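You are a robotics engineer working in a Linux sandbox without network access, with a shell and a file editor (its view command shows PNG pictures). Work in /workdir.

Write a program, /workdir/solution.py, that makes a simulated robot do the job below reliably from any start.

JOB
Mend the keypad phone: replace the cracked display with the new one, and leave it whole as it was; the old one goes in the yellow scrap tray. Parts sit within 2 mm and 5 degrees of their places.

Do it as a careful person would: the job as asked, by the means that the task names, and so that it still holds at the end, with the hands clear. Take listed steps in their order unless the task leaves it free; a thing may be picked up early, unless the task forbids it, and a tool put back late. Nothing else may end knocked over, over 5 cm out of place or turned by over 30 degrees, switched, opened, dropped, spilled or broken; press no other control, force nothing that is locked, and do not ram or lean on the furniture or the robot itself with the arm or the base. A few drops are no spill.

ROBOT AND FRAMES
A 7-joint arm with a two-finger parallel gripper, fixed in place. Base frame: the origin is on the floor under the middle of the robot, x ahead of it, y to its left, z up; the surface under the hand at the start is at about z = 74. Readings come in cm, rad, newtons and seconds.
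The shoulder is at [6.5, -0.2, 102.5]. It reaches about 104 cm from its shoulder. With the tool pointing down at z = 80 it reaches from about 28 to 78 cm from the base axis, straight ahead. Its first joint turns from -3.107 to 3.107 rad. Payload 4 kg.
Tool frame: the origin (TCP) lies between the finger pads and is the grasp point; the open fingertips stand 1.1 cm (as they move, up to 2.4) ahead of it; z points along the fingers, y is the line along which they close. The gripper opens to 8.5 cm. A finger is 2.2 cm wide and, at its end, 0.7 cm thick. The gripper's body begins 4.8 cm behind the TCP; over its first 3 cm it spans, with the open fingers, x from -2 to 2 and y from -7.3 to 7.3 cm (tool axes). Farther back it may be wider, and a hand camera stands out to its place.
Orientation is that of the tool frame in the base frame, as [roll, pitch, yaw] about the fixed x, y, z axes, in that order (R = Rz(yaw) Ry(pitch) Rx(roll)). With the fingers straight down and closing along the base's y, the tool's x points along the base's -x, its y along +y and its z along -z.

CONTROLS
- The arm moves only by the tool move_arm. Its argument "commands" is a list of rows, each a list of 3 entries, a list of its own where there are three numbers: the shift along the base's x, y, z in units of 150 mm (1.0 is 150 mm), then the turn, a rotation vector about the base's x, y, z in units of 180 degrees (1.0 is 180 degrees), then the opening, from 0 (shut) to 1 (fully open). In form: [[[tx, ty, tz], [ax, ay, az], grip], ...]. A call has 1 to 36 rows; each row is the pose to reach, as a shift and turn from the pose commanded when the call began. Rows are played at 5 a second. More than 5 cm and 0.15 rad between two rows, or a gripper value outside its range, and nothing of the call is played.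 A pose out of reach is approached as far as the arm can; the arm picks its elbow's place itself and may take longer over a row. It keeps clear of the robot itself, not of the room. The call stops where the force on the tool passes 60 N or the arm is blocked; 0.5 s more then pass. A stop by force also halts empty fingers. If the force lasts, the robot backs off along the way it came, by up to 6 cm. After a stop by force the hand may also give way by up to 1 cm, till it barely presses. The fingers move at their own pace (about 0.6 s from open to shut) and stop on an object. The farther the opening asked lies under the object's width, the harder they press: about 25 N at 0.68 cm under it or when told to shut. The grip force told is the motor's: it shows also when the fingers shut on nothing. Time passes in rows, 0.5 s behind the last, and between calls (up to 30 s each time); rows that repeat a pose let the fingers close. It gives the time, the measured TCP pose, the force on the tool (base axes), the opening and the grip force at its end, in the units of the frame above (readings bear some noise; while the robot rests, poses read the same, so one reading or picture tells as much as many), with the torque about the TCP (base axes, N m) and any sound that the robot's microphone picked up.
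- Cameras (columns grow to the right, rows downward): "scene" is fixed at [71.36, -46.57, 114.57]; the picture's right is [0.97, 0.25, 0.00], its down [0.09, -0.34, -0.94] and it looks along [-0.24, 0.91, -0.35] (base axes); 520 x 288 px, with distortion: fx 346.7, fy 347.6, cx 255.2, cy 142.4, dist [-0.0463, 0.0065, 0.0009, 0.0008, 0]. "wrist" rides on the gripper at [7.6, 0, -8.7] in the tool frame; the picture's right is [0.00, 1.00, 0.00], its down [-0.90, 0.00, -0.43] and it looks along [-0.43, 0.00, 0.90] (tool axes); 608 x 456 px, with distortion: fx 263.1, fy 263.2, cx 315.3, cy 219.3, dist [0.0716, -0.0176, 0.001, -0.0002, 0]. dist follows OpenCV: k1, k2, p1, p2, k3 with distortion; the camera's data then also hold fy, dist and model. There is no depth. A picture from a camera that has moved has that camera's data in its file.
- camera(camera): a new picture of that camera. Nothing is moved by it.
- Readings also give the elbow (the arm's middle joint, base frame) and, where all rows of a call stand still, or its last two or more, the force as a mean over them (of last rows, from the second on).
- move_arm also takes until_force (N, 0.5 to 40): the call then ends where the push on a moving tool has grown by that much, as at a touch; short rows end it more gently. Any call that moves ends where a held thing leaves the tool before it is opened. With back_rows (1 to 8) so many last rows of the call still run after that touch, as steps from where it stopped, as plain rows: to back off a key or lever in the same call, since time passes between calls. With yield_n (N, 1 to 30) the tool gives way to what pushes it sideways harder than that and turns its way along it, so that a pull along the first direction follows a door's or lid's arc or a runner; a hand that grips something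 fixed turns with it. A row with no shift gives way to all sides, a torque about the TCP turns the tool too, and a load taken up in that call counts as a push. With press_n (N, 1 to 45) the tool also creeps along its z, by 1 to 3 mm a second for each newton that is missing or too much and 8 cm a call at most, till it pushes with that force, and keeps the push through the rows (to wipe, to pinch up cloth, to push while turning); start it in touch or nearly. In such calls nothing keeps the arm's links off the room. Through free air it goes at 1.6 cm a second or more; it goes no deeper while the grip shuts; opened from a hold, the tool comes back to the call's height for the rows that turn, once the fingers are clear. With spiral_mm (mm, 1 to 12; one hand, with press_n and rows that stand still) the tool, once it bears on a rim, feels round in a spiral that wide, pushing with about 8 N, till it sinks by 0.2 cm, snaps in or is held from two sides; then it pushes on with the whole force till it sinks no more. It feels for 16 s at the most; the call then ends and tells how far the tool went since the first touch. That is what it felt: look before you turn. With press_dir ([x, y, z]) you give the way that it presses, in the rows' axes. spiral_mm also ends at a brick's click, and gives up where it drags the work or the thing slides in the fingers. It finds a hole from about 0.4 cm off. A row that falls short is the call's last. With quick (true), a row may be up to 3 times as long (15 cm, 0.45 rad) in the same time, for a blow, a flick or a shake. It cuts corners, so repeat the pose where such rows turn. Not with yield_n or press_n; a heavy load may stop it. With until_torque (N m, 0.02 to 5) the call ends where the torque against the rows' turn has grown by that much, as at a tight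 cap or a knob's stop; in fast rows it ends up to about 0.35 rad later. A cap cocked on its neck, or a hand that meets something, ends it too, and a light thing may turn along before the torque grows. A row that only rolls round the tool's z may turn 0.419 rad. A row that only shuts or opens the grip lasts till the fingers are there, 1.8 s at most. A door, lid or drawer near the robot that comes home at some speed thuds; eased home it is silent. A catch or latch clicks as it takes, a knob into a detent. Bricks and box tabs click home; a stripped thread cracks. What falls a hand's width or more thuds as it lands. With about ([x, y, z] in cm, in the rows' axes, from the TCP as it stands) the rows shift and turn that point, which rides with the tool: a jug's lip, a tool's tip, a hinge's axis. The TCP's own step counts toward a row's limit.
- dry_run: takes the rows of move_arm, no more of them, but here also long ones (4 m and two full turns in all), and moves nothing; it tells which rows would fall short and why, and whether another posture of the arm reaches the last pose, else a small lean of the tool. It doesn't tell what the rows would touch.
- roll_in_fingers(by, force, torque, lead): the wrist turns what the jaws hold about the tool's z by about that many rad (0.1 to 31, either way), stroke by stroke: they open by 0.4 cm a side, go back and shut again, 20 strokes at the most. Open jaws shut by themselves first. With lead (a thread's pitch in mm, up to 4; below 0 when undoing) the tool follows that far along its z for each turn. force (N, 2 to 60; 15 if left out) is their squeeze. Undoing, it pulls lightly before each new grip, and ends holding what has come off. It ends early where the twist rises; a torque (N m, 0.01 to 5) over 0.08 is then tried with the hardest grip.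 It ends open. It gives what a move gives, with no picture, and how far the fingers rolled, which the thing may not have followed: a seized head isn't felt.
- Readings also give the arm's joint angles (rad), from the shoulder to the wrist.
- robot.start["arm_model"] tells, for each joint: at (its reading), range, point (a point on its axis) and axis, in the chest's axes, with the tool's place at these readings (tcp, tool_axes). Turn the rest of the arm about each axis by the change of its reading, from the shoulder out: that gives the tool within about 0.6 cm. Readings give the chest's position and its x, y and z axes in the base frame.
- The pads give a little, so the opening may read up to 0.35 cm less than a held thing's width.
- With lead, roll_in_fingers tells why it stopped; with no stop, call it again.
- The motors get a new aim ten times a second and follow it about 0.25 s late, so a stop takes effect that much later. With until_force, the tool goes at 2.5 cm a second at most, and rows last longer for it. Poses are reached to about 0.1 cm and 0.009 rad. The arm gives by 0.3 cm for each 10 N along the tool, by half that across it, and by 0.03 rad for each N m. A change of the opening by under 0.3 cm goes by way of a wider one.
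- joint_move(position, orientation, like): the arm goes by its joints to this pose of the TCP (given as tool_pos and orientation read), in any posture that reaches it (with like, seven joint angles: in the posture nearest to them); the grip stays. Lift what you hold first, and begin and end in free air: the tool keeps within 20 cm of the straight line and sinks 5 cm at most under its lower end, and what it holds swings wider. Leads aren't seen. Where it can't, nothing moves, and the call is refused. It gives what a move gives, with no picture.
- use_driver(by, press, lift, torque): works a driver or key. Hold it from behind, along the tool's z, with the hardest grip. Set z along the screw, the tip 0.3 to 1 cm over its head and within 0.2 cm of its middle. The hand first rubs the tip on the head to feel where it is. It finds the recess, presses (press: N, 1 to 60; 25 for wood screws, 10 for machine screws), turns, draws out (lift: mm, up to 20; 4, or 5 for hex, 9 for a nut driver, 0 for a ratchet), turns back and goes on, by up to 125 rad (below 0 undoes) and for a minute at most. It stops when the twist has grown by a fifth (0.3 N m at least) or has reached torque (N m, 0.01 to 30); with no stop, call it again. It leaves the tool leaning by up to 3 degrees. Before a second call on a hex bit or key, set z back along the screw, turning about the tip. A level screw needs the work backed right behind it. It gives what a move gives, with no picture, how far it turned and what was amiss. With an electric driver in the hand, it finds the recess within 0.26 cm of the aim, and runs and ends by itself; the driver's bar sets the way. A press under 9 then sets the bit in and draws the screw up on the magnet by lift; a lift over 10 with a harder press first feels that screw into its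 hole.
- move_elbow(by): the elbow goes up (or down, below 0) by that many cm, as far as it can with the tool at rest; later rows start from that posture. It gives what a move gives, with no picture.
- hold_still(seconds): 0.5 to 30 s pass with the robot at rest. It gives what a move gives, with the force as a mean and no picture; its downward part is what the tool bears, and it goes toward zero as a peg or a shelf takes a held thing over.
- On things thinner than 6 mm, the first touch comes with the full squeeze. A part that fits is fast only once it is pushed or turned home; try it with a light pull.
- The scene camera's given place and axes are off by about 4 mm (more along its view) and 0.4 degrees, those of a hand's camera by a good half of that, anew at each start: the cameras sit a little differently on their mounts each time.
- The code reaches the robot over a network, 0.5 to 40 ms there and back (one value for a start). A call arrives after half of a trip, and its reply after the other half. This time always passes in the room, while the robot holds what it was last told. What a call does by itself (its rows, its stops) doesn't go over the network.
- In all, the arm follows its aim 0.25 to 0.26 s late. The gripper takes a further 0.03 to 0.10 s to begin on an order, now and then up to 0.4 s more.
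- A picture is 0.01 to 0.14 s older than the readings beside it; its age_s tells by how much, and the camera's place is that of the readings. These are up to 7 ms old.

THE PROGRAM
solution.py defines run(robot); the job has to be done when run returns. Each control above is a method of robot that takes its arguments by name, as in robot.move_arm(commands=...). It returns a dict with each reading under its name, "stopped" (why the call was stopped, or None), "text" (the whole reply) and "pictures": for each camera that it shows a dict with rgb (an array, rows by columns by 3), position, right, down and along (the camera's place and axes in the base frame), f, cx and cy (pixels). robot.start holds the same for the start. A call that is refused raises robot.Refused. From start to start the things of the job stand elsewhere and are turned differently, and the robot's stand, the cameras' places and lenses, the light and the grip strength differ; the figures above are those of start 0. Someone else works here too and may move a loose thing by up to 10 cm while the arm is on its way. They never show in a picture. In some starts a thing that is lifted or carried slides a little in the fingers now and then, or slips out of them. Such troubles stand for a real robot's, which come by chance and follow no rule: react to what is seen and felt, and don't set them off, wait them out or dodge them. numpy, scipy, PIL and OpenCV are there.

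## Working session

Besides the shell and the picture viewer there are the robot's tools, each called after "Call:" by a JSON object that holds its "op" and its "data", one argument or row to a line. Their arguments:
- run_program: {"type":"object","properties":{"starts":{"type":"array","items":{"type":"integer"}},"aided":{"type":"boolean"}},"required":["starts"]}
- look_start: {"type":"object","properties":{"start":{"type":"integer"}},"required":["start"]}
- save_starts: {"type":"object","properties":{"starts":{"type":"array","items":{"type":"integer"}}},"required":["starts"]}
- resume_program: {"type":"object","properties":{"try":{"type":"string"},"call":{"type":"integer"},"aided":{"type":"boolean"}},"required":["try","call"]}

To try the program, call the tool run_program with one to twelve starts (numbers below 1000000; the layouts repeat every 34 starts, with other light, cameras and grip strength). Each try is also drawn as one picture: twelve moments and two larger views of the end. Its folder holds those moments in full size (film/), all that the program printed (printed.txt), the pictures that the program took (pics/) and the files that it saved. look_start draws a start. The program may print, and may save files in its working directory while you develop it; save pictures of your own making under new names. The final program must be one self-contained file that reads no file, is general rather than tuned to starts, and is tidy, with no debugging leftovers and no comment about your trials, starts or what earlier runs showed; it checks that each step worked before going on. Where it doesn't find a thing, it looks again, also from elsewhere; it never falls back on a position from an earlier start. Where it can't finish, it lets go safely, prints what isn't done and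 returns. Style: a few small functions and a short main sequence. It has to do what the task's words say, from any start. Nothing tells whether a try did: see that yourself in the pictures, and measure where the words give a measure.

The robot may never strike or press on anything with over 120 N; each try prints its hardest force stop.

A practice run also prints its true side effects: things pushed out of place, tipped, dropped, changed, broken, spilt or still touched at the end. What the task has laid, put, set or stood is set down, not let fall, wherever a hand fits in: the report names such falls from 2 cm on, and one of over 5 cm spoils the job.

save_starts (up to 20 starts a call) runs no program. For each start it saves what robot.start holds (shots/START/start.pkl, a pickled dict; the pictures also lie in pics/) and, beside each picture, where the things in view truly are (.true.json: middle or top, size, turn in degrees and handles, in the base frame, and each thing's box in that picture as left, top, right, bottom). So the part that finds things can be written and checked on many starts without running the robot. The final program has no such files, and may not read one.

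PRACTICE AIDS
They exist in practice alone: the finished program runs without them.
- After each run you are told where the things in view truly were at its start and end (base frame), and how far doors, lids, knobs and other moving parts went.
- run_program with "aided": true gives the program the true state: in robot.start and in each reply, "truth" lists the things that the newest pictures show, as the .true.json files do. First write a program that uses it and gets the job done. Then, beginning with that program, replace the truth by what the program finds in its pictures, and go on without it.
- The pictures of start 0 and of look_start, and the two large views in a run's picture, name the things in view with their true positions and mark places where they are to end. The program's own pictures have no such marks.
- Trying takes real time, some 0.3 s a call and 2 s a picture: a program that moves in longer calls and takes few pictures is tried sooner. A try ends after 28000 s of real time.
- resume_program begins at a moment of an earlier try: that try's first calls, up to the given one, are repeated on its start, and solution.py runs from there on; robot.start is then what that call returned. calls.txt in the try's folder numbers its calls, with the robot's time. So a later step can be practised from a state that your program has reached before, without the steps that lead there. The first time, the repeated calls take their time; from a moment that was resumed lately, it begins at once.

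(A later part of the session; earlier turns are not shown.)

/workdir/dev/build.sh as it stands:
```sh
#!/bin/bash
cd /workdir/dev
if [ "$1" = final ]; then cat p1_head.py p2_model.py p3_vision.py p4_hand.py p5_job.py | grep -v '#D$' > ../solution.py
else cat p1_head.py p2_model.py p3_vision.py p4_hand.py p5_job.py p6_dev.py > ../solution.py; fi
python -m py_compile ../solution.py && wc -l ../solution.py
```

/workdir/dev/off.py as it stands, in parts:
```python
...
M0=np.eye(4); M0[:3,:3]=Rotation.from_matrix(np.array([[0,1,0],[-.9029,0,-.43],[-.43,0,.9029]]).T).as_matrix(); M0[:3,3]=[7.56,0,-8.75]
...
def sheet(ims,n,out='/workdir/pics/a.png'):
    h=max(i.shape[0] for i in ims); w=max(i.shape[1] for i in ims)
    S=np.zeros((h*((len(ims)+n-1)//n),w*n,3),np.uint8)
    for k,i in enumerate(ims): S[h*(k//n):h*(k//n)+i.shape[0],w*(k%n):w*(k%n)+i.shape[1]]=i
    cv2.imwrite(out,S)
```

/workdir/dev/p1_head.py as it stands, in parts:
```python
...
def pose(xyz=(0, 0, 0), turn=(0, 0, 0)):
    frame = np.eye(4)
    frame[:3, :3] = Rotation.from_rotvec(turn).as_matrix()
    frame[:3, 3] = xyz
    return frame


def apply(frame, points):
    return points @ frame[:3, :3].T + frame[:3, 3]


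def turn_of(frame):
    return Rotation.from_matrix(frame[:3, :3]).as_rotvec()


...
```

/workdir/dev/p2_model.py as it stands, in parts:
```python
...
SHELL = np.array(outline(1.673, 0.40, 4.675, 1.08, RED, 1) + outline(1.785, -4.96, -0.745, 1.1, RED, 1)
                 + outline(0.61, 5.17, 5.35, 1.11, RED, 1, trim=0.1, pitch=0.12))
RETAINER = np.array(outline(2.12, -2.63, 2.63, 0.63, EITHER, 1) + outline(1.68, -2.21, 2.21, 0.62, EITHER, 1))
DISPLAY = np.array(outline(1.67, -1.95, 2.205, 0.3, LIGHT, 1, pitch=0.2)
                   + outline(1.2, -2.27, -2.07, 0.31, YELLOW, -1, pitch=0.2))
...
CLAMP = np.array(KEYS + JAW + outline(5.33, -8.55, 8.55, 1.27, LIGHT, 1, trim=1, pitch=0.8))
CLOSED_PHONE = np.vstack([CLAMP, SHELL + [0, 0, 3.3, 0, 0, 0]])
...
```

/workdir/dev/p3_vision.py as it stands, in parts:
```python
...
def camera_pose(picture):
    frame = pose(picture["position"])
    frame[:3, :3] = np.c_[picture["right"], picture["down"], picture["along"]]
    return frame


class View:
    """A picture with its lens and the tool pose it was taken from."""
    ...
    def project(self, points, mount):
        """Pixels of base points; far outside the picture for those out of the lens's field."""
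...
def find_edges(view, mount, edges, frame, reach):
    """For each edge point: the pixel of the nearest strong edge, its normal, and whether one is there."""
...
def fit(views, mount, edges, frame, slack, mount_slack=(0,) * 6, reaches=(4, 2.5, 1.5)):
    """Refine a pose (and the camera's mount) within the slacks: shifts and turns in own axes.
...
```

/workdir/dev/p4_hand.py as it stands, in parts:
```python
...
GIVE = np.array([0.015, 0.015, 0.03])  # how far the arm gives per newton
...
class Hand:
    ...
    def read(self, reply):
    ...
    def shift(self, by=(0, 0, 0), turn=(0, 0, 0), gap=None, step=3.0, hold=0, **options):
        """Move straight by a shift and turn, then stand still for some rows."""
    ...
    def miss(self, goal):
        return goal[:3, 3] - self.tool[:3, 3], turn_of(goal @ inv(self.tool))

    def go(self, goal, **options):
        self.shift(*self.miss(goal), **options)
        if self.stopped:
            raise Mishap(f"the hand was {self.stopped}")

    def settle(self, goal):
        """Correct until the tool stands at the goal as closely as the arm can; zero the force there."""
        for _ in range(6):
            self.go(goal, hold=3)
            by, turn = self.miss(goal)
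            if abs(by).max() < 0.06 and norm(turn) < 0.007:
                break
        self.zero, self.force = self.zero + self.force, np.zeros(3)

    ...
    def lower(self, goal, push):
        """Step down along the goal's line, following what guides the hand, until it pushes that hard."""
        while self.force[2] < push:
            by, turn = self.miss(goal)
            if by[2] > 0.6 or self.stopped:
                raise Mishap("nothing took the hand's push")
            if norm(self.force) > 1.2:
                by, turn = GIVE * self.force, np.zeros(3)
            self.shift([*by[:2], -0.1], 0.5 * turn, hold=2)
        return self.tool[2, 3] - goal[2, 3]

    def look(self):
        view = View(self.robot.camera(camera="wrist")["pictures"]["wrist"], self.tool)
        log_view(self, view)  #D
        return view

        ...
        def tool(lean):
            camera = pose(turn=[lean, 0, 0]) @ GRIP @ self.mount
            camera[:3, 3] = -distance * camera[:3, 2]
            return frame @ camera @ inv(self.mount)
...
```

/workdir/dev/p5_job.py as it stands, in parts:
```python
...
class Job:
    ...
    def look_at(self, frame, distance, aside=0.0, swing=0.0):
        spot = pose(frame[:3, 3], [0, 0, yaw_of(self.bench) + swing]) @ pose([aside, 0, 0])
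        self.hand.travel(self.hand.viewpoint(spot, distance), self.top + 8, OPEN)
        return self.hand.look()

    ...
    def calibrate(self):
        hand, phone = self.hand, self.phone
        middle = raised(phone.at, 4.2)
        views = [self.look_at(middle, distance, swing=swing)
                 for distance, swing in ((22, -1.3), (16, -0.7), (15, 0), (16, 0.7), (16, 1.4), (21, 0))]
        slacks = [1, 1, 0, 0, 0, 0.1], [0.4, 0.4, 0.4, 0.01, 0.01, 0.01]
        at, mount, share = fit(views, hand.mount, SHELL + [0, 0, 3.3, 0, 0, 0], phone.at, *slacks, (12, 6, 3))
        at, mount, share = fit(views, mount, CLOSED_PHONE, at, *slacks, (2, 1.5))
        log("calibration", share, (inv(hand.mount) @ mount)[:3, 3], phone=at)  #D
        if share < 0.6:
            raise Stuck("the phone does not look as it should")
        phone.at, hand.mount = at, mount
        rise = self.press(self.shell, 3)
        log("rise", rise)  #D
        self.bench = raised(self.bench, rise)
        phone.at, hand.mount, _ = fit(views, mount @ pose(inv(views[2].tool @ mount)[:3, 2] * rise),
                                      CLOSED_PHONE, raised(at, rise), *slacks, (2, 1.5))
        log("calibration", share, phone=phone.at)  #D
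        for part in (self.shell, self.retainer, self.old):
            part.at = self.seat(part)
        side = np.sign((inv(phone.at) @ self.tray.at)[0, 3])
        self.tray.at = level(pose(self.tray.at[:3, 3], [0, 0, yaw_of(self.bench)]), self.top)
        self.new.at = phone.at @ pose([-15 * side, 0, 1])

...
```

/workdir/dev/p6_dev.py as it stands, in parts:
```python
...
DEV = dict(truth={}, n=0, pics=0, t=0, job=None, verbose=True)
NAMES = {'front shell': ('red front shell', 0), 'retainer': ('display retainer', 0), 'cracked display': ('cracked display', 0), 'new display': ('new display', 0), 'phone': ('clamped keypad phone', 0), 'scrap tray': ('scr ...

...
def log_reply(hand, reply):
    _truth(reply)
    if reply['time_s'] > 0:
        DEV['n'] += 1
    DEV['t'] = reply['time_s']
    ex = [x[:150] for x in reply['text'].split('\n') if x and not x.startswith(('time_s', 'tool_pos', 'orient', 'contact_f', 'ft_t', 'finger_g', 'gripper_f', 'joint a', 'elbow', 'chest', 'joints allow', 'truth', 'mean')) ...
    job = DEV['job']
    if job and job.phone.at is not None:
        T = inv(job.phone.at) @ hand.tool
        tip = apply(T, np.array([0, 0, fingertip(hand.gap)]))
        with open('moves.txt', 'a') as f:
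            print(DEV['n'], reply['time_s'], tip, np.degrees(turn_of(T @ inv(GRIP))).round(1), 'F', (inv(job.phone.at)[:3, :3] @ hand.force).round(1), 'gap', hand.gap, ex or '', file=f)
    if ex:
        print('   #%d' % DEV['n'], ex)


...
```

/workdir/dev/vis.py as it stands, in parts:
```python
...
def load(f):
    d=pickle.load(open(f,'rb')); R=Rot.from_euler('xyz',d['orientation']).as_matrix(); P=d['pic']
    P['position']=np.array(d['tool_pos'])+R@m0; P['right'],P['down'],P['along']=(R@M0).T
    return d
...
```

```bash
cd /workdir; head -8 runs/010_start14/printed.txt | cut -c1-200; head -60 runs/010_start14/moves.txt | cut -c1-170; head -20 runs/010_start14/calls.txt | cut -c1-200; ls runs/010_start14 runs/010_start14/pics | head -40; cat runs/010_start14/pics/0[0-1]*wrist.json | head -c 1200
```

```text
#5 phone score 0.54 ERR [ 0.21 -0.3   0.  ] yaw -0.7 tilt 0
#17 calibration 0.84 [-0.07 -0.3  -0.27] rel [-0.23  0.39  0.  ] [0.  0.  0.4] ERR [0.01 0.12 0.  ] yaw -0.3 tilt 0
#30 pressed -0.02 [0.35 0.16 3.93] None
#31 rise -0.02
#31 calibration 0.84 rel [0. 0. 0.] [ 0.  0. -0.] ERR [ 0.01  0.12 -0.02] yaw -0.3 tilt 0
#35 sight front shell 17 0.70 rel [-0.04  0.08  3.47] [ 0.5  2.1 -0. ] ERR [-0.02  0.06  0.15] yaw -0.3 tilt 0
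#35 pick front shell lean 0.00
#41 relook 0.83 rel [ 0.02 -0.06  3.3 ] [0. 0. 0.] ERR [ 0.03 -0.08 -0.02] yaw -0.3 tilt 0
6 15.1 [ 2.05  0.62 14.24] [ -0.1  -0.3 -74.6] F [0.9 0.4 0.1] gap 8.53 
8 16.9 [-0.32 -0.41  8.78] [ -0.1  -0.2 -39.9] F [-0.6 -0.6 -0.3] gap 8.53 
10 18.6 [ 0.02 -0.94  7.95] [-0.   0.3  0.1] F [0.3 0.8 0.9] gap 8.53 
12 20.4 [ 0.35 -0.45  8.8 ] [ 0.   0.2 39.8] F [-0.6 -0.4  1.2] gap 8.53 
14 22.1 [ 0.51 -0.02  8.82] [ 0.1  0.1 80.2] F [-0.2 -0.4  0.1] gap 8.53 
16 25.1 [-0.15  1.64 13.33] [0.1 0.1 0.1] F [-0.5  0.9 -0.5] gap 8.53 
18 26.5 [0.02 0.26 5.91] [-0.1 -0.3 -0.2] F [-0.4  1.1  0.1] gap 3.75 
19 27.8 [-0.02  0.35  5.27] [-0.1 -0.3  0.3] F [-0.   0.3 -0.3] gap 3.75 
20 29.1 [0.03 0.32 5.23] [ 0.2  0.2 -0.2] F [ 0.  -0.3 -0.1] gap 3.75 
21 30.2 [0.02 0.31 5.11] [ 0.1  0.2 -0.2] F [-0.   0.2 -0.1] gap 3.75 
22 31.4 [0.03 0.31 5.02] [ 0.1  0.2 -0.2] F [-0.1  0.2 -0.1] gap 3.75 
23 32.5 [-0.06  0.25  4.9 ] [-0.3  0.   0.1] F [-0.1  0.2  0.3] gap 3.75 
24 33.6 [-0.01  0.37  4.81] [-0.3  0.   0.1] F [0.  0.6 0.3] gap 3.75 
25 34.7 [0.04 0.19 4.74] [-0.2  0.   0.1] F [-0.2  0.1  0. ] gap 3.75 
26 35.9 [-0.    0.36  4.62] [ 0.2 -0.2  0.1] F [-0.3  0.4  0.3] gap 3.75 
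27 37.0 [-0.03  0.3   4.53] [ 0.2 -0.2  0.1] F [-0.1  0.3  0. ] gap 3.75 
28 38.1 [0.05 0.34 4.41] [ 0.1  0.2 -0.4] F [-0.1  0.4  0.7] gap 3.75 
29 39.2 [0.03 0.3  4.4 ] [0.1 0.1 0.2] F [0.2 1.4 1.8] gap 3.75 
30 40.4 [-0.   0.3  4.4] [0.1 0.1 0.2] F [0.1 0.4 3.9] gap 3.75 
31 41.5 [0.01 0.34 6.12] [-0.   0.2  0.1] F [-0.3  0.3  0.7] gap 3.75 
32 43.0 [-3.38 -0.49  8.9 ] [-0.1 -0.1 -0.3] F [-0.2  0.8 -0. ] gap 8.51 
34 44.3 [ 3.67 -0.57  8.66] [-0.1 -0.  -0.4] F [0.2 1.  0.6] gap 8.51 
36 45.4 [-0.02  0.15  6.11] [ 0.2 -0.2 -0.3] F [-0.  -0.3  0.6] gap 6.06 
37 46.1 [-0.12  0.04  5.97] [-0.1  0.1  0.2] F [-0.1  0.5  0.1] gap 6.06 
38 47.4 [-0.01  0.02  5.12] [-0.1  0.1 -0.3] F [-0.1  0.5 -0.1] gap 6.06 
39 48.7 [0.04 0.11 5.02] [ 0.4 -0.1  0.2] F [0.2 0.1 0.2] gap 6.06 
40 50.0 [-0.09  0.06  5.03] [-0.1  0.1  0.2] F [-0.   0.4 -0.1] gap 6.06 
42 52.6 [-0.07  0.08  3.67] [-0.1  0.1 -0.3] F [-1.  -0.1  0.8] gap 6.06 
43 53.7 [-0.06  0.07  3.58] [-0.1  0.1 -0.3] F [ 0.1 -0.2  0.1] gap 6.06 
44 55.7 [0.01 0.07 3.37] [ 0.2 -0.2 -0.3] F [ 1.8 -1.   0.5] gap 5.06 
45 57.0 [0.01 0.07 3.37] [ 0.2 -0.2 -0.3] F [ 1.8 -1.8  0.4] gap 5.06 
46 58.3 [0.01 0.07 3.37] [ 0.2 -0.2 -0.3] F [ 0.6 -0.4  0.2] gap 5.06 
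47 60.2 [0.02 0.17 4.68] [ 0.3 -0.2 -0.3] F [-0.1  0.2 -0.1] gap 5.06 ['heard: pop']
48 61.0 [0.   0.08 4.94] [ 0.2 -0.2 -0.3] F [ 0.1  0.2 -0.2] gap 5.06 
49 62.3 [11.09 -1.96  4.91] [ 0.3 -0.1 -0.2] F [ 0.4 -0.6 -0.4] gap 5.06 
50 63.2 [11.09 -2.    3.11] [ 0.3 -0.2 -0.3] F [ 0.5 -0.9 -0.8] gap 5.06 
52 64.6 [10.96 -1.95  1.26] [-0.1  0.  -0.3] F [-0.5  0.5  0.8] gap 5.06 
53 65.9 [10.97 -1.86  0.97] [-0.1  0.  -0.3] F [ 0.2 -0.1 -0.2] gap 5.06 
54 67.0 [11.03 -1.98  0.89] [-0.1  0.  -0.3] F [-0.4 -0.2  0.2] gap 5.06 
55 68.2 [10.93 -1.94  0.81] [ 0.1 -0.1 -0. ] F [-0.3 -0.1  0.4] gap 5.06 
56 69.3 [11.07 -1.9   0.7 ] [ 0.1 -0.1 -0. ] F [0.  0.  0.6] gap 5.06 
57 70.4 [10.96 -1.85  0.6 ] [ 0.1 -0.1 -0. ] F [-0.1 -0.2  0.3] gap 5.06 
58 71.5 [11.02 -1.99  0.49] [ 0.1 -0.1 -0. ] F [-0.3 -0.1  0.3] gap 5.06 
59 72.7 [10.94 -1.89  0.38] [ 0.1 -0.1 -0.5] F [-0.2  0.   0.4] gap 5.06 
60 73.8 [11.05 -1.92  0.27] [ 0.1 -0.1 -0.5] F [0.1 0.  0.1] gap 5.06 
61 74.9 [10.95 -1.91  0.18] [ 0.1 -0.1 -0. ] F [-0.2 -0.1  0.2] gap 5.06 
62 76.0 [11.02 -1.87  0.08] [ 0.1 -0.1 -0. ] F [-0.4 -0.2  0.4] gap 5.06 
63 77.2 [11.02 -1.86  0.07] [ 0.2 -0.2 -0. ] F [ 0.  -0.3  2.2] gap 5.06 
64 78.3 [11.01 -1.91  0.06] [ 0.2 -0.2 -0. ] F [ 0.1 -0.2  4.4] gap 5.06 
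65 79.6 [11.01 -1.91  0.07] [ 0.1 -0.2 -0. ] F [-0.1 -0.9  3.4] gap 5.06 
66 80.9 [11.01 -1.91  0.06] [ 0.1 -0.2 -0. ] F [-0.2 -0.6  3.5] gap 5.06 
67 82.2 [11.01 -1.92  0.07] [ 0.1 -0.1 -0. ] F [-0.2 -0.2  1.1] gap 5.06 
68 83.8 [11.   -1.91  0.26] [ 0.1 -0.1 -0.5] F [ 0.2 -0.3  0.5] gap 6.04 
69 84.9 [11.02 -1.98  2.29] [ 0.1 -0.1 -0.5] F [-0.6  0.1  0.8] gap 6.04 
70 86.0 [11.07 -1.98  6.07] [ 0.1 -0.1 -0.5] F [-0.1  0.3  0.5] gap 6.04 
71 86.9 [ 7.63 -2.38  6.88] [ 0.1 -0.2 -0. ] F [-0.2  0.3 -0.8] gap 8.5 
72 87.8 [ 7.52 -2.37  5.43] [-0.2  0.5 -0.5] F [ 0.   0.2 -0.6] gap 8.5 
74 88.6 [ 7.54 -2.36  6.95] [-0.1  0.5 -0.5] F [0.1 0.6 0.6] gap 8.5 
75 89.7 [14.71 -2.55  6.9 ] [-0.1 -0.  -0.4] F [ 1.  -0.4 -0.5] gap 8.5 
76 90.7 [14.57 -2.42  5.55] [-0.  -0.2 -0.4] F [-1.  -0.7  1. ] gap 8.5 
1 0.0 s camera
2 1.0 s move_arm
3 8.2 s joint_move
4 10.4 s move_arm
5 10.4 s camera
6 15.1 s move_arm
7 15.1 s camera
8 16.9 s move_arm
9 16.9 s camera
10 18.6 s move_arm
11 18.6 s camera
12 20.4 s move_arm
13 20.4 s camera
14 22.1 s move_arm
15 22.1 s camera
16 25.1 s move_arm
17 25.1 s camera
18 26.5 s move_arm
19 27.8 s move_arm
20 29.1 s move_arm
runs/010_start14:
calls.txt
film
film.png
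moves.txt
pics
printed.txt
solution.py
v005.pkl
v007.pkl
v009.pkl
v011.pkl
v013.pkl
v015.pkl
v017.pkl
v033.pkl
v035.pkl
v041.pkl
v051.pkl
v073.pkl
v077.pkl
v080.pkl
v082.pkl
v086.pkl
v094.pkl
v112.pkl
v116.pkl
v119.pkl
v121.pkl
v123.pkl
v125.pkl

runs/010_start14/pics:
000_scene.json
000_scene.png
000_wrist.json
000_wrist.png
001_scene.json
001_scene.png
006_wrist.json
{"position": [25.87, 31.72, 114.97], "right": [-0.0011, 1.0, 0.0012], "down": [0.9028, 0.0005, 0.4302], "along": [0.4302, 0.0016, -0.9028], "f": 263.1, "cx": 315.3, "cy": 219.3, "fy": 263.2, "dist": [0.0716, -0.0176, 0.001, -0.0002, 0], "model": "radial", "age_s": 0.035}{"position": [48.7, 52.35, 102.43], "right": [0.7794, -0.6266, -0.0017], "down": [-0.5644, -0.7033, 0.4322], "along": [-0.272, -0.3359, -0.9017], "f": 263.1, "cx": 315.3, "cy": 219.3, "fy": 263.2, "dist": [0.0716, -0.0176, 0.001, -0.0002, 0], "model": "radial", "age_s": 0.031}{"position": [48.73, 40.75, 98.06], "right": [-0.5043, -0.8635, 0.0046], "down": [-0.7792, 0.4573, 0.4285], "along": [-0.3721, 0.2126, -0.9035], "f": 263.1, "cx": 315.3, "cy": 219.3, "fy": 263.2, "dist": [0.0716, -0.0176, 0.001, -0.0002, 0], "model": "radial", "age_s": 0.038}{"position": [47.38, 46.09, 92.61], "right": [0.0772, -0.997, 0.0033], "down": [-0.8999, -0.0683, 0.4307], "along": [-0.4292, -0.0363, -0.9024], "f": 263.1, "cx": 315.3, "cy": 219.3, "fy": 263.2, "dist": [0.0716, -0.0176, 0.001, -0.0002, 0], "model": "radial", "age_s": 0.025}{"position": [45.13, 50.1, 91.8], "right": [0.6995, -0.7146, -0.0061], "down": [-0.6434, -0.6334, 0.
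```

```bash
cd /workdir/dev; cat >> off.py <<'E'
def lw(f):
    d=pickle.load(open(f,'rb')); v=View(d['pic'],d['tool']); v.truth={t['name']:t for t in d.get('truth') or []}; v.rgb=d['pic']['rgb']; v.gap=d['gap']; v.name=f.split('/')[-1][:-4]; v.mount=d['mount']; v.phone=d['phone']; v.pic=d['pic']; return v
def dv(A,B): X=inv(A)@B; return np.r_[X[:3,3],np.degrees(turn_of(X))]
E
cat > m9.py <<'E'
from off import *
D='../runs/010_start14/'
PH=pose([40.305,45.962,74],[0,0,-np.pi/4])
c=np.load('corr14.npy'); M=M0@pose(c[:3],c[3:])
vs=[lw(D+'v%03d.pkl'%i) for i in (5,7,9,11,13,15,17,33,35)]
print('run mount',dv(M,vs[-1].mount),dv(PH,vs[-1].phone))
for v in vs:
    P,_,q=fit([v],M,CLOSED_PHONE,PH,[1,1,1,0,0,.1]); print(v.name,round(q,2),dv(PH,P), 'age',v.pic['age_s'], 'given-vs-tool', dv(v.tool@M0,camera_pose(v.pic)))
for sel in (vs[1:7],vs[1:],vs):
    P,Mn,q=fit(sel,vs[-1].mount,CLOSED_PHONE,PH,[1,1,0,0,0,.1],[.4,.4,.4,.01,.01,.01],reaches=(3,2,1.5)); print(q,dv(PH,P),dv(M,Mn))
for m in (M,Mn):
  for E,seat,ids in ((SHELL,[0,0,3.3],(33,35)),(RETAINER,[0,2.4,3.59],(80,82)),(DISPLAY,[0,2.4,3.82],(119,121))):
    P,_,q=fit([lw(D+'v%03d.pkl'%i) for i in ids],m,E,PH@pose(seat),[1,1,1,.2,.2,.2]); print(round(q,2),dv(PH@pose(seat),P))
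E
python m9.py
```

```text
run mount [ 0.05  -0.011  0.012 -0.038 -0.152  0.056] [-0.017  0.004 -0.024  0.     0.    -0.308]
v005 0.89 [-0.067 -0.056 -0.189  0.     0.    -0.292] age 0.031 given-vs-tool [ 0.144 -0.11  -0.067  0.029  0.011 -0.038]
v007 0.86 [-0.033 -0.001 -0.061  0.     0.    -0.203] age 0.038 given-vs-tool [-0.076 -0.125 -0.021 -0.023 -0.043 -0.048]
v009 0.84 [-0.018  0.01  -0.002  0.     0.    -0.267] age 0.025 given-vs-tool [ 0.017 -0.17  -0.07  -0.048 -0.006 -0.023]
v011 0.82 [-0.025  0.014  0.002  0.     0.    -0.214] age 0.034 given-vs-tool [ 0.133 -0.099 -0.059  0.006 -0.036  0.003]
v013 0.84 [-0.024  0.001 -0.039  0.     0.    -0.211] age 0.044 given-vs-tool [ 0.16  -0.037 -0.057 -0.054  0.042 -0.032]
v015 0.87 [-0.034 -0.002  0.005  0.     0.    -0.197] age 0.054 given-vs-tool [ 0.133  0.076  0.02  -0.032  0.074 -0.061]
v017 0.89 [-0.002 -0.037 -0.102  0.     0.    -0.195] age 0.025 given-vs-tool [ 0.097 -0.112 -0.07  -0.057  0.007 -0.005]
v033 0.86 [ 0.033 -0.039 -0.046  0.     0.    -0.177] age 0.048 given-vs-tool [ 0.132 -0.121 -0.085  0.007  0.031 -0.042]
v035 0.82 [-0.105  0.037 -0.007  0.     0.    -0.315] age 0.042 given-vs-tool [ 0.149 -0.1   -0.065  0.081 -0.033 -0.061]
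0.8444444444444444 [-0.017  0.004  0.     0.     0.    -0.305] [ 0.05  -0.001 -0.01  -0.037 -0.151  0.054]
0.7947916666666667 [-0.019  0.001  0.     0.     0.     0.117] [ 0.029 -0.007  0.016 -0.063 -0.088 -0.339]
0.7972222222222223 [-0.021 -0.002  0.     0.     0.     0.148] [-0.007 -0.001  0.015 -0.048  0.031 -0.349]
0.7 [-0.056  0.077  0.152  0.612  1.918 -0.234]
0.89 [-0.045  0.06   0.145  1.067 -1.07  -0.065]
0.94 [ 0.017  0.048  0.157  1.518  0.765 -0.281]
0.78 [-0.057  0.043  0.132  0.624  2.064  0.111]
0.87 [-0.045  0.036  0.137  0.732 -0.992  0.213]
0.95 [0.016 0.03  0.149 1.359 0.754 0.045]
```

```bash
cd /workdir/dev; python - <<'E'
s=open('p6_dev.py').read()
s=s.replace("('scrap', 0)","('yellow scrap tray', 0)")
s=s.replace("'gap', hand.gap, ex","'gap', hand.gap, hand.tool[:3, 3], ex")
open('p6_dev.py','w').write(s)
s=open('p4_hand.py').read()
s=s.replace('''            if norm(self.force) > 1.2:
                by, turn = GIVE * self.force, np.zeros(3)
            self.shift([*by[:2], -0.1], 0.5 * turn, hold=2)
''','''            by = GIVE * self.force if norm(self.force) > 1.5 else 0.6 * by * (abs(by) > 0.06)
            self.shift([*by[:2], -0.1], hold=2)
''').replace('''            by, turn = self.miss(goal)
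            if by[2] > 0.6''','''            by, _ = self.miss(goal)
            if by[2] > 0.6''')
s=s.replace('''        for _ in range(6):
            self.go(goal, hold=3)
            by, turn = self.miss(goal)
            if abs(by).max() < 0.06 and norm(turn) < 0.007:
                break
''','''        self.go(goal, step=0.7, hold=3)
        for _ in range(6):
            by, turn = self.miss(goal)
            by, turn = by * (abs(by) > [0.06, 0.06, 0.1]), turn * (abs(turn) > 0.0055)
            if not by.any() and not turn.any():
                break
            self.shift(0.6 * by, 0.6 * turn, hold=3)
''')
s=s.replace('''    def look(self):
''','''    def look(self):
        self.shift(hold=1)
''')
open('p4_hand.py','w').write(s)
s=open('p5_job.py').read()
s=s.replace('''        views = [self.look_at(middle, distance, swing=swing)
                 for distance, swing in ((22, -1.3), (16, -0.7), (15, 0), (16, 0.7), (16, 1.4), (21, 0))]
''','''        views = [self.look_at(middle, *view) for view in
                 ((22, 0, -1.3), (16, 4, -0.7), (16, -6, 0), (16, 6, 0), (16, -4, 0.7), (16, 0, 1.4), (21, 0, 0))]
''')
open('p5_job.py','w').write(s)
E
./build.sh
```

```text
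695 ../solution.py
```

Call:
{"op": "run_program", "data": {
  "starts": [14],
  "aided": true
}}

```text
start 14: the program ran to its end; ended at 293 s after 279 calls; force stops 0; side effects: none; picture: runs/011_start14/film.png
truly, at the start (base frame, cm): new display middle [30.5, 56.2, 75.5], turned -44.0 degrees; phone keypad middle [38.3, 44.0, 78.1], turned -45.0 degrees; red front shell middle [40.3, 46.0, 77.9], turned -45.0 degrees; cracked display middle [42.0, 47.7, 78.0], turned -45.0 degrees; scrap top [67.9, 18.4, 74.4], turned -45.0 degrees; clamped keypad phone middle [40.2, 45.9, 76.0], turned -45.0 degrees; display rest middle [30.5, 56.2, 74.6], turned -44.0 degrees
truly, at the end (base frame, cm): new display middle [30.5, 56.2, 75.5], turned -44.0 degrees; phone keypad middle [38.3, 44.0, 78.1], turned -45.0 degrees; display retainer middle [52.4, 31.2, 74.3], turned -45.0 degrees; red front shell middle [46.7, 36.8, 74.6], turned -45.0 degrees; cracked display middle [67.5, 18.5, 74.6], turned -45.0 degrees; scrap top [67.9, 18.4, 74.4], turned -45.0 degrees; yellow scrap tray middle [67.9, 18.4, 75.2], turned -45.0 degrees; repair leaflet middle [72.1, 48.4, 87.3], turned -42.0 degrees; clamped keypad phone middle [40.2, 45.9, 76.0], turned -45.0 degrees
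0.02] yaw 0.1 tilt 0
#148 pick cracked display lean 0.00
#153 relook 1.00 rel [0.02 2.36 3.82] [0. 0. 0.] ERR [ 0.03 -0.05 -0.  ] yaw -0.0 tilt 0
#156 gripped 3.63 [ 0.17  0.35 -0.15]
#161 held cracked display 1.00 [ 0.01 -0.02 -0.03  0.05  0.2  -0.09] rel [38.81 -0.4   3.36] [ 0.   0.2 -0. ] ERR [-0.   -0.08 -0.07] yaw -0.1 tilt 0
#172 lowered 0.11 [-0.91 -0.79  3.86] pop
#185 sight cracked display 17 0.84 rel [38.66 -0.18  0.45] [ 1.7  1.  -0.4] ERR [-0.01  0.    0.03] yaw -0.4 tilt 0
#192 sight scrap tray 27 0.47 rel [38.69 -0.3   0.  ] [ 0.  0. -0.] ERR [-0.33 -0.33 -0.02] yaw -0.0 tilt 0
#201 sight new display 17 0.63 rel [-15.14   0.08   0.86] [-2.4  1.3  0.2] ERR [-0.99 -0.2  -0.46] yaw -0.8 tilt 0
#211 sight phone 17 0.53 rel [-0.02 -0.    0.  ] [ 0.   0.  -0.1] ERR [-0.02  0.14 -0.02] yaw -0.1 tilt 0
#211 sight phone 17 0.53 rel [-0.02 -0.    0.  ] [ 0.   0.  -0.1] ERR [-0.02  0.14 -0.02] yaw -0.1 tilt 0
#218 sight phone 27 0.74 rel [-0.01 -0.04  0.  ] [ 0.   0.  -0.2] ERR [-0.01  0.11 -0.02] yaw -0.2 tilt 0
#227 sight phone 17 0.53 rel [0.01 0.03 0.  ] [0.  0.  0.2] ERR [ 0.    0.14 -0.02] yaw -0.1 tilt 0
#227 sight phone 17 0.55 rel [0.05 0.03 0.  ] [0.  0.  0.6] ERR [ 0.05  0.14 -0.02] yaw 0.4 tilt 0
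#234 sight phone 27 0.75 rel [0.03 0.04 0.  ] [0.  0.  0.6] ERR [ 0.02  0.15 -0.02] yaw 0.4 tilt 0
#243 sight phone 17 0.52 rel [ 0.03 -0.04  0.  ] [ 0.   0.  -0.1] ERR [ 0.05  0.11 -0.02] yaw 0.3 tilt 0
#243 sight phone 17 0.52 rel [ 0.03 -0.04  0.  ] [ 0.   0.  -0.1] ERR [ 0.05  0.11 -0.02] yaw 0.3 tilt 0
#250 sight phone 27 0.69 rel [-0.11 -0.01  0.  ] [ 0.   0.  -0.7] ERR [-0.09  0.13 -0.02] yaw -0.3 tilt 0
#259 sight phone 17 0.53 rel [0.1  0.01 0.  ] [ 0.   0.  -0.2] ERR [ 0.01  0.14 -0.02] yaw -0.5 tilt 0
#259 sight phone 17 0.56 rel [0.16 0.01 0.  ] [0.  0.  0.6] ERR [ 0.07  0.14 -0.02] yaw 0.3 tilt 0
#266 sight phone 27 0.58 rel [0.12 0.08 0.  ] [ 0.  0. -0.] ERR [ 0.03  0.21 -0.02] yaw -0.3 tilt 0
#266 sight phone 27 0.58 rel [0.12 0.08 0.  ] [ 0.  0. -0.] ERR [ 0.03  0.22 -0.02] yaw -0.3 tilt 0
#272 sight phone 27 0.28 rel [-0.08 -0.    0.  ] [0. 0. 0.] ERR [-0.17  0.13 -0.02] yaw -0.3 tilt 0
#272 sight phone 27 0.19 rel [-34.69  -0.06   0.  ] [0. 0. 1.] ERR [-34.78  -0.13  -0.02] yaw 0.7 tilt 0
#278 sight phone 27 0.37 rel [-0.11 -0.01  0.  ] [ 0.   0.  -0.2] ERR [-0.2   0.12 -0.02] yaw -0.5 tilt 0
#278 sight phone 27 0.15 rel [15.59  0.15  0.  ] [ 0.   0.  90.6] ERR [15.5   0.38 -0.02] yaw 90.3 tilt 0
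Not done: the phone was not found
```

```bash
cd /workdir; cut -c1-190 runs/011_start14/printed.txt
```

```text
#6 phone score 0.54 ERR [ 0.21 -0.3   0.  ] yaw -0.7 tilt 0
#27 calibration 0.68 [-0.04 -0.38 -0.13] rel [-0.24  0.41  0.  ] [0.  0.  0.6] ERR [0.01 0.14 0.  ] yaw -0.0 tilt 0
#39 pressed -0.02 [ 0.35 -0.11  4.05] None
#40 rise -0.02
#40 calibration 0.68 rel [0. 0. 0.] [ 0.  0. -0.] ERR [ 0.01  0.14 -0.02] yaw -0.0 tilt 0
#46 sight front shell 17 0.74 rel [ 0.01 -0.03  3.35] [ 0.5 -0.9 -0.1] ERR [ 0.02 -0.03  0.02] yaw -0.2 tilt 0
#46 pick front shell lean 0.00
#51 relook 0.92 rel [ 0.03 -0.03  3.3 ] [ 0.   0.  -0.1] ERR [ 0.04 -0.03 -0.02] yaw -0.2 tilt 0
#55 gripped 5.02 [-0.32  0.47  0.61]
   #56 ['heard: pop']
#61 held front shell 0.86 [ 0.01 -0.   -0.04  0.13  0.5   0.05] rel [10.92 -2.11  2.99] [ 0.1  0.5 -0.1] ERR [ 0.04  0.   -0.04] yaw -0.1 tilt 0
#75 lowered -0.02 [-0.33 -0.54  3.93] pop
#88 sight front shell 17 0.85 rel [11.01 -1.94 -0.03] [0.9 0.1 0.3] ERR [-0.02  0.03 -0.05] yaw 0.3 tilt 0
#95 sight retainer 17 0.82 rel [-0.    2.39  3.67] [ 0.9 -1.2  0.3] ERR [ 0.01 -0.01  0.04] yaw 0.2 tilt 0
#95 pick retainer lean 0.00
#100 relook 0.95 rel [0.03 2.34 3.59] [0.  0.  0.2] ERR [ 0.04 -0.06 -0.03] yaw 0.2 tilt 0
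#103 gripped 4.16 [-0.06 -0.09 -0.16]
   #104 ['heard: pop']
#109 held retainer 0.84 [ 0.03 -0.11 -0.09 -0.51  0.   -0.34] rel [19.19 -2.14  2.96] [-0.7 -0.3 -0.2] ERR [ 0.04 -0.11 -0.16] yaw -0.2 tilt 0
#121 lowered -0.10 [-0.66  0.9   4.08] pop
#135 sight retainer 17 0.85 rel [19.03 -1.83  0.03] [ 1.5 -0.5  0.1] ERR [0.02 0.07 0.  ] yaw 0.0 tilt 0
#142 sight cracked display 17 0.99 rel [0.   2.37 3.83] [ 1.3 -0.4  0. ] ERR [ 0.01 -0.03  0.01] yaw -0.0 tilt 0
#148 sight scrap tray 27 0.47 rel [38.69 -0.31  0.  ] [0.  0.  0.1] ERR [-0.33 -0.34 -0.02] yaw 0.1 tilt 0
#148 pick cracked display lean 0.00
#153 relook 1.00 rel [0.02 2.36 3.82] [0. 0. 0.] ERR [ 0.03 -0.05 -0.  ] yaw -0.0 tilt 0
#156 gripped 3.63 [ 0.17  0.35 -0.15]
#161 held cracked display 1.00 [ 0.01 -0.02 -0.03  0.05  0.2  -0.09] rel [38.81 -0.4   3.36] [ 0.   0.2 -0. ] ERR [-0.   -0.08 -0.07] yaw -0.1 tilt 0
#172 lowered 0.11 [-0.91 -0.79  3.86] pop
#185 sight cracked display 17 0.84 rel [38.66 -0.18  0.45] [ 1.7  1.  -0.4] ERR [-0.01  0.    0.03] yaw -0.4 tilt 0
#192 sight scrap tray 27 0.47 rel [38.69 -0.3   0.  ] [ 0.  0. -0.] ERR [-0.33 -0.33 -0.02] yaw -0.0 tilt 0
#201 sight new display 17 0.63 rel [-15.14   0.08   0.86] [-2.4  1.3  0.2] ERR [-0.99 -0.2  -0.46] yaw -0.8 tilt 0
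#211 sight phone 17 0.53 rel [-0.02 -0.    0.  ] [ 0.   0.  -0.1] ERR [-0.02  0.14 -0.02] yaw -0.1 tilt 0
#211 sight phone 17 0.53 rel [-0.02 -0.    0.  ] [ 0.   0.  -0.1] ERR [-0.02  0.14 -0.02] yaw -0.1 tilt 0
#218 sight phone 27 0.74 rel [-0.01 -0.04  0.  ] [ 0.   0.  -0.2] ERR [-0.01  0.11 -0.02] yaw -0.2 tilt 0
#227 sight phone 17 0.53 rel [0.01 0.03 0.  ] [0.  0.  0.2] ERR [ 0.    0.14 -0.02] yaw -0.1 tilt 0
#227 sight phone 17 0.55 rel [0.05 0.03 0.  ] [0.  0.  0.6] ERR [ 0.05  0.14 -0.02] yaw 0.4 tilt 0
#234 sight phone 27 0.75 rel [0.03 0.04 0.  ] [0.  0.  0.6] ERR [ 0.02  0.15 -0.02] yaw 0.4 tilt 0
#243 sight phone 17 0.52 rel [ 0.03 -0.04  0.  ] [ 0.   0.  -0.1] ERR [ 0.05  0.11 -0.02] yaw 0.3 tilt 0
#243 sight phone 17 0.52 rel [ 0.03 -0.04  0.  ] [ 0.   0.  -0.1] ERR [ 0.05  0.11 -0.02] yaw 0.3 tilt 0
#250 sight phone 27 0.69 rel [-0.11 -0.01  0.  ] [ 0.   0.  -0.7] ERR [-0.09  0.13 -0.02] yaw -0.3 tilt 0
#259 sight phone 17 0.53 rel [0.1  0.01 0.  ] [ 0.   0.  -0.2] ERR [ 0.01  0.14 -0.02] yaw -0.5 tilt 0
#259 sight phone 17 0.56 rel [0.16 0.01 0.  ] [0.  0.  0.6] ERR [ 0.07  0.14 -0.02] yaw 0.3 tilt 0
#266 sight phone 27 0.58 rel [0.12 0.08 0.  ] [ 0.  0. -0.] ERR [ 0.03  0.21 -0.02] yaw -0.3 tilt 0
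#266 sight phone 27 0.58 rel [0.12 0.08 0.  ] [ 0.  0. -0.] ERR [ 0.03  0.22 -0.02] yaw -0.3 tilt 0
#272 sight phone 27 0.28 rel [-0.08 -0.    0.  ] [0. 0. 0.] ERR [-0.17  0.13 -0.02] yaw -0.3 tilt 0
#272 sight phone 27 0.19 rel [-34.69  -0.06   0.  ] [0. 0. 1.] ERR [-34.78  -0.13  -0.02] yaw 0.7 tilt 0
#278 sight phone 27 0.37 rel [-0.11 -0.01  0.  ] [ 0.   0.  -0.2] ERR [-0.2   0.12 -0.02] yaw -0.5 tilt 0
#278 sight phone 27 0.15 rel [15.59  0.15  0.  ] [ 0.   0.  90.6] ERR [15.5   0.38 -0.02] yaw 90.3 tilt 0
Not done: the phone was not found
```

```bash
cd /workdir/dev; ls ../runs/011_start14/*.pkl | tr '\n' ' ' | sed 's/..\/runs\/011_start14\///g'; cat > m10.py <<'E'
from off import *
D='../runs/011_start14/'
PH=pose([40.305,45.962,74],[0,0,-np.pi/4])
import glob
fs=sorted(glob.glob(D+'v*.pkl'))
vs=[lw(f) for f in fs if 205<int(f[-7:-4])<219 or 12<int(f[-7:-4])<19]
def draw2(v,mount,edges,T,z=2):
    uv=v.project(apply(T,edges[:,:3]),mount); px,n,seen=find_edges(v,mount,edges,T,1.5); ok=seen&(abs(((px-uv)*n).sum(1))<.8)
    lo=np.maximum(uv.min(0)-15,0).astype(int); hi=np.minimum(uv.max(0)+15,[608,456]).astype(int)
    im=cv2.resize(np.ascontiguousarray(v.rgb[lo[1]:hi[1],lo[0]:hi[0],::-1]),None,fx=z,fy=z,interpolation=cv2.INTER_CUBIC)
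    for p,o in zip((uv-lo+.5)*z-.5,ok): cv2.circle(im,(int(round(p[0])),int(round(p[1]))),1,(0,255,0) if o else (0,0,255),-1)
    cv2.putText(im,v.name+' %.2f'%ok.mean(),(4,14),0,.5,(0,255,255)); return im
sheet([draw2(v,vs[-1].mount,CLAMP,PH) for v in vs],3)
E
python m10.py
```

```text
v006.pkl v009.pkl v012.pkl v015.pkl v018.pkl v021.pkl v024.pkl v027.pkl v043.pkl v046.pkl v051.pkl v061.pkl v083.pkl v088.pkl v092.pkl v095.pkl v100.pkl v109.pkl v130.pkl v135.pkl v139.pkl v142.pkl v145.pkl v148.pkl v153.pkl v161.pkl v180.pkl v185.pkl v189.pkl v192.pkl v196.pkl v201.pkl v206.pkl v211.pkl v215.pkl v218.pkl v222.pkl v227.pkl v231.pkl v234.pkl v238.pkl v243.pkl v247.pkl v250.pkl v254.pkl v259.pkl v263.pkl v266.pkl v269.pkl v272.pkl v275.pkl v278.pkl 
```

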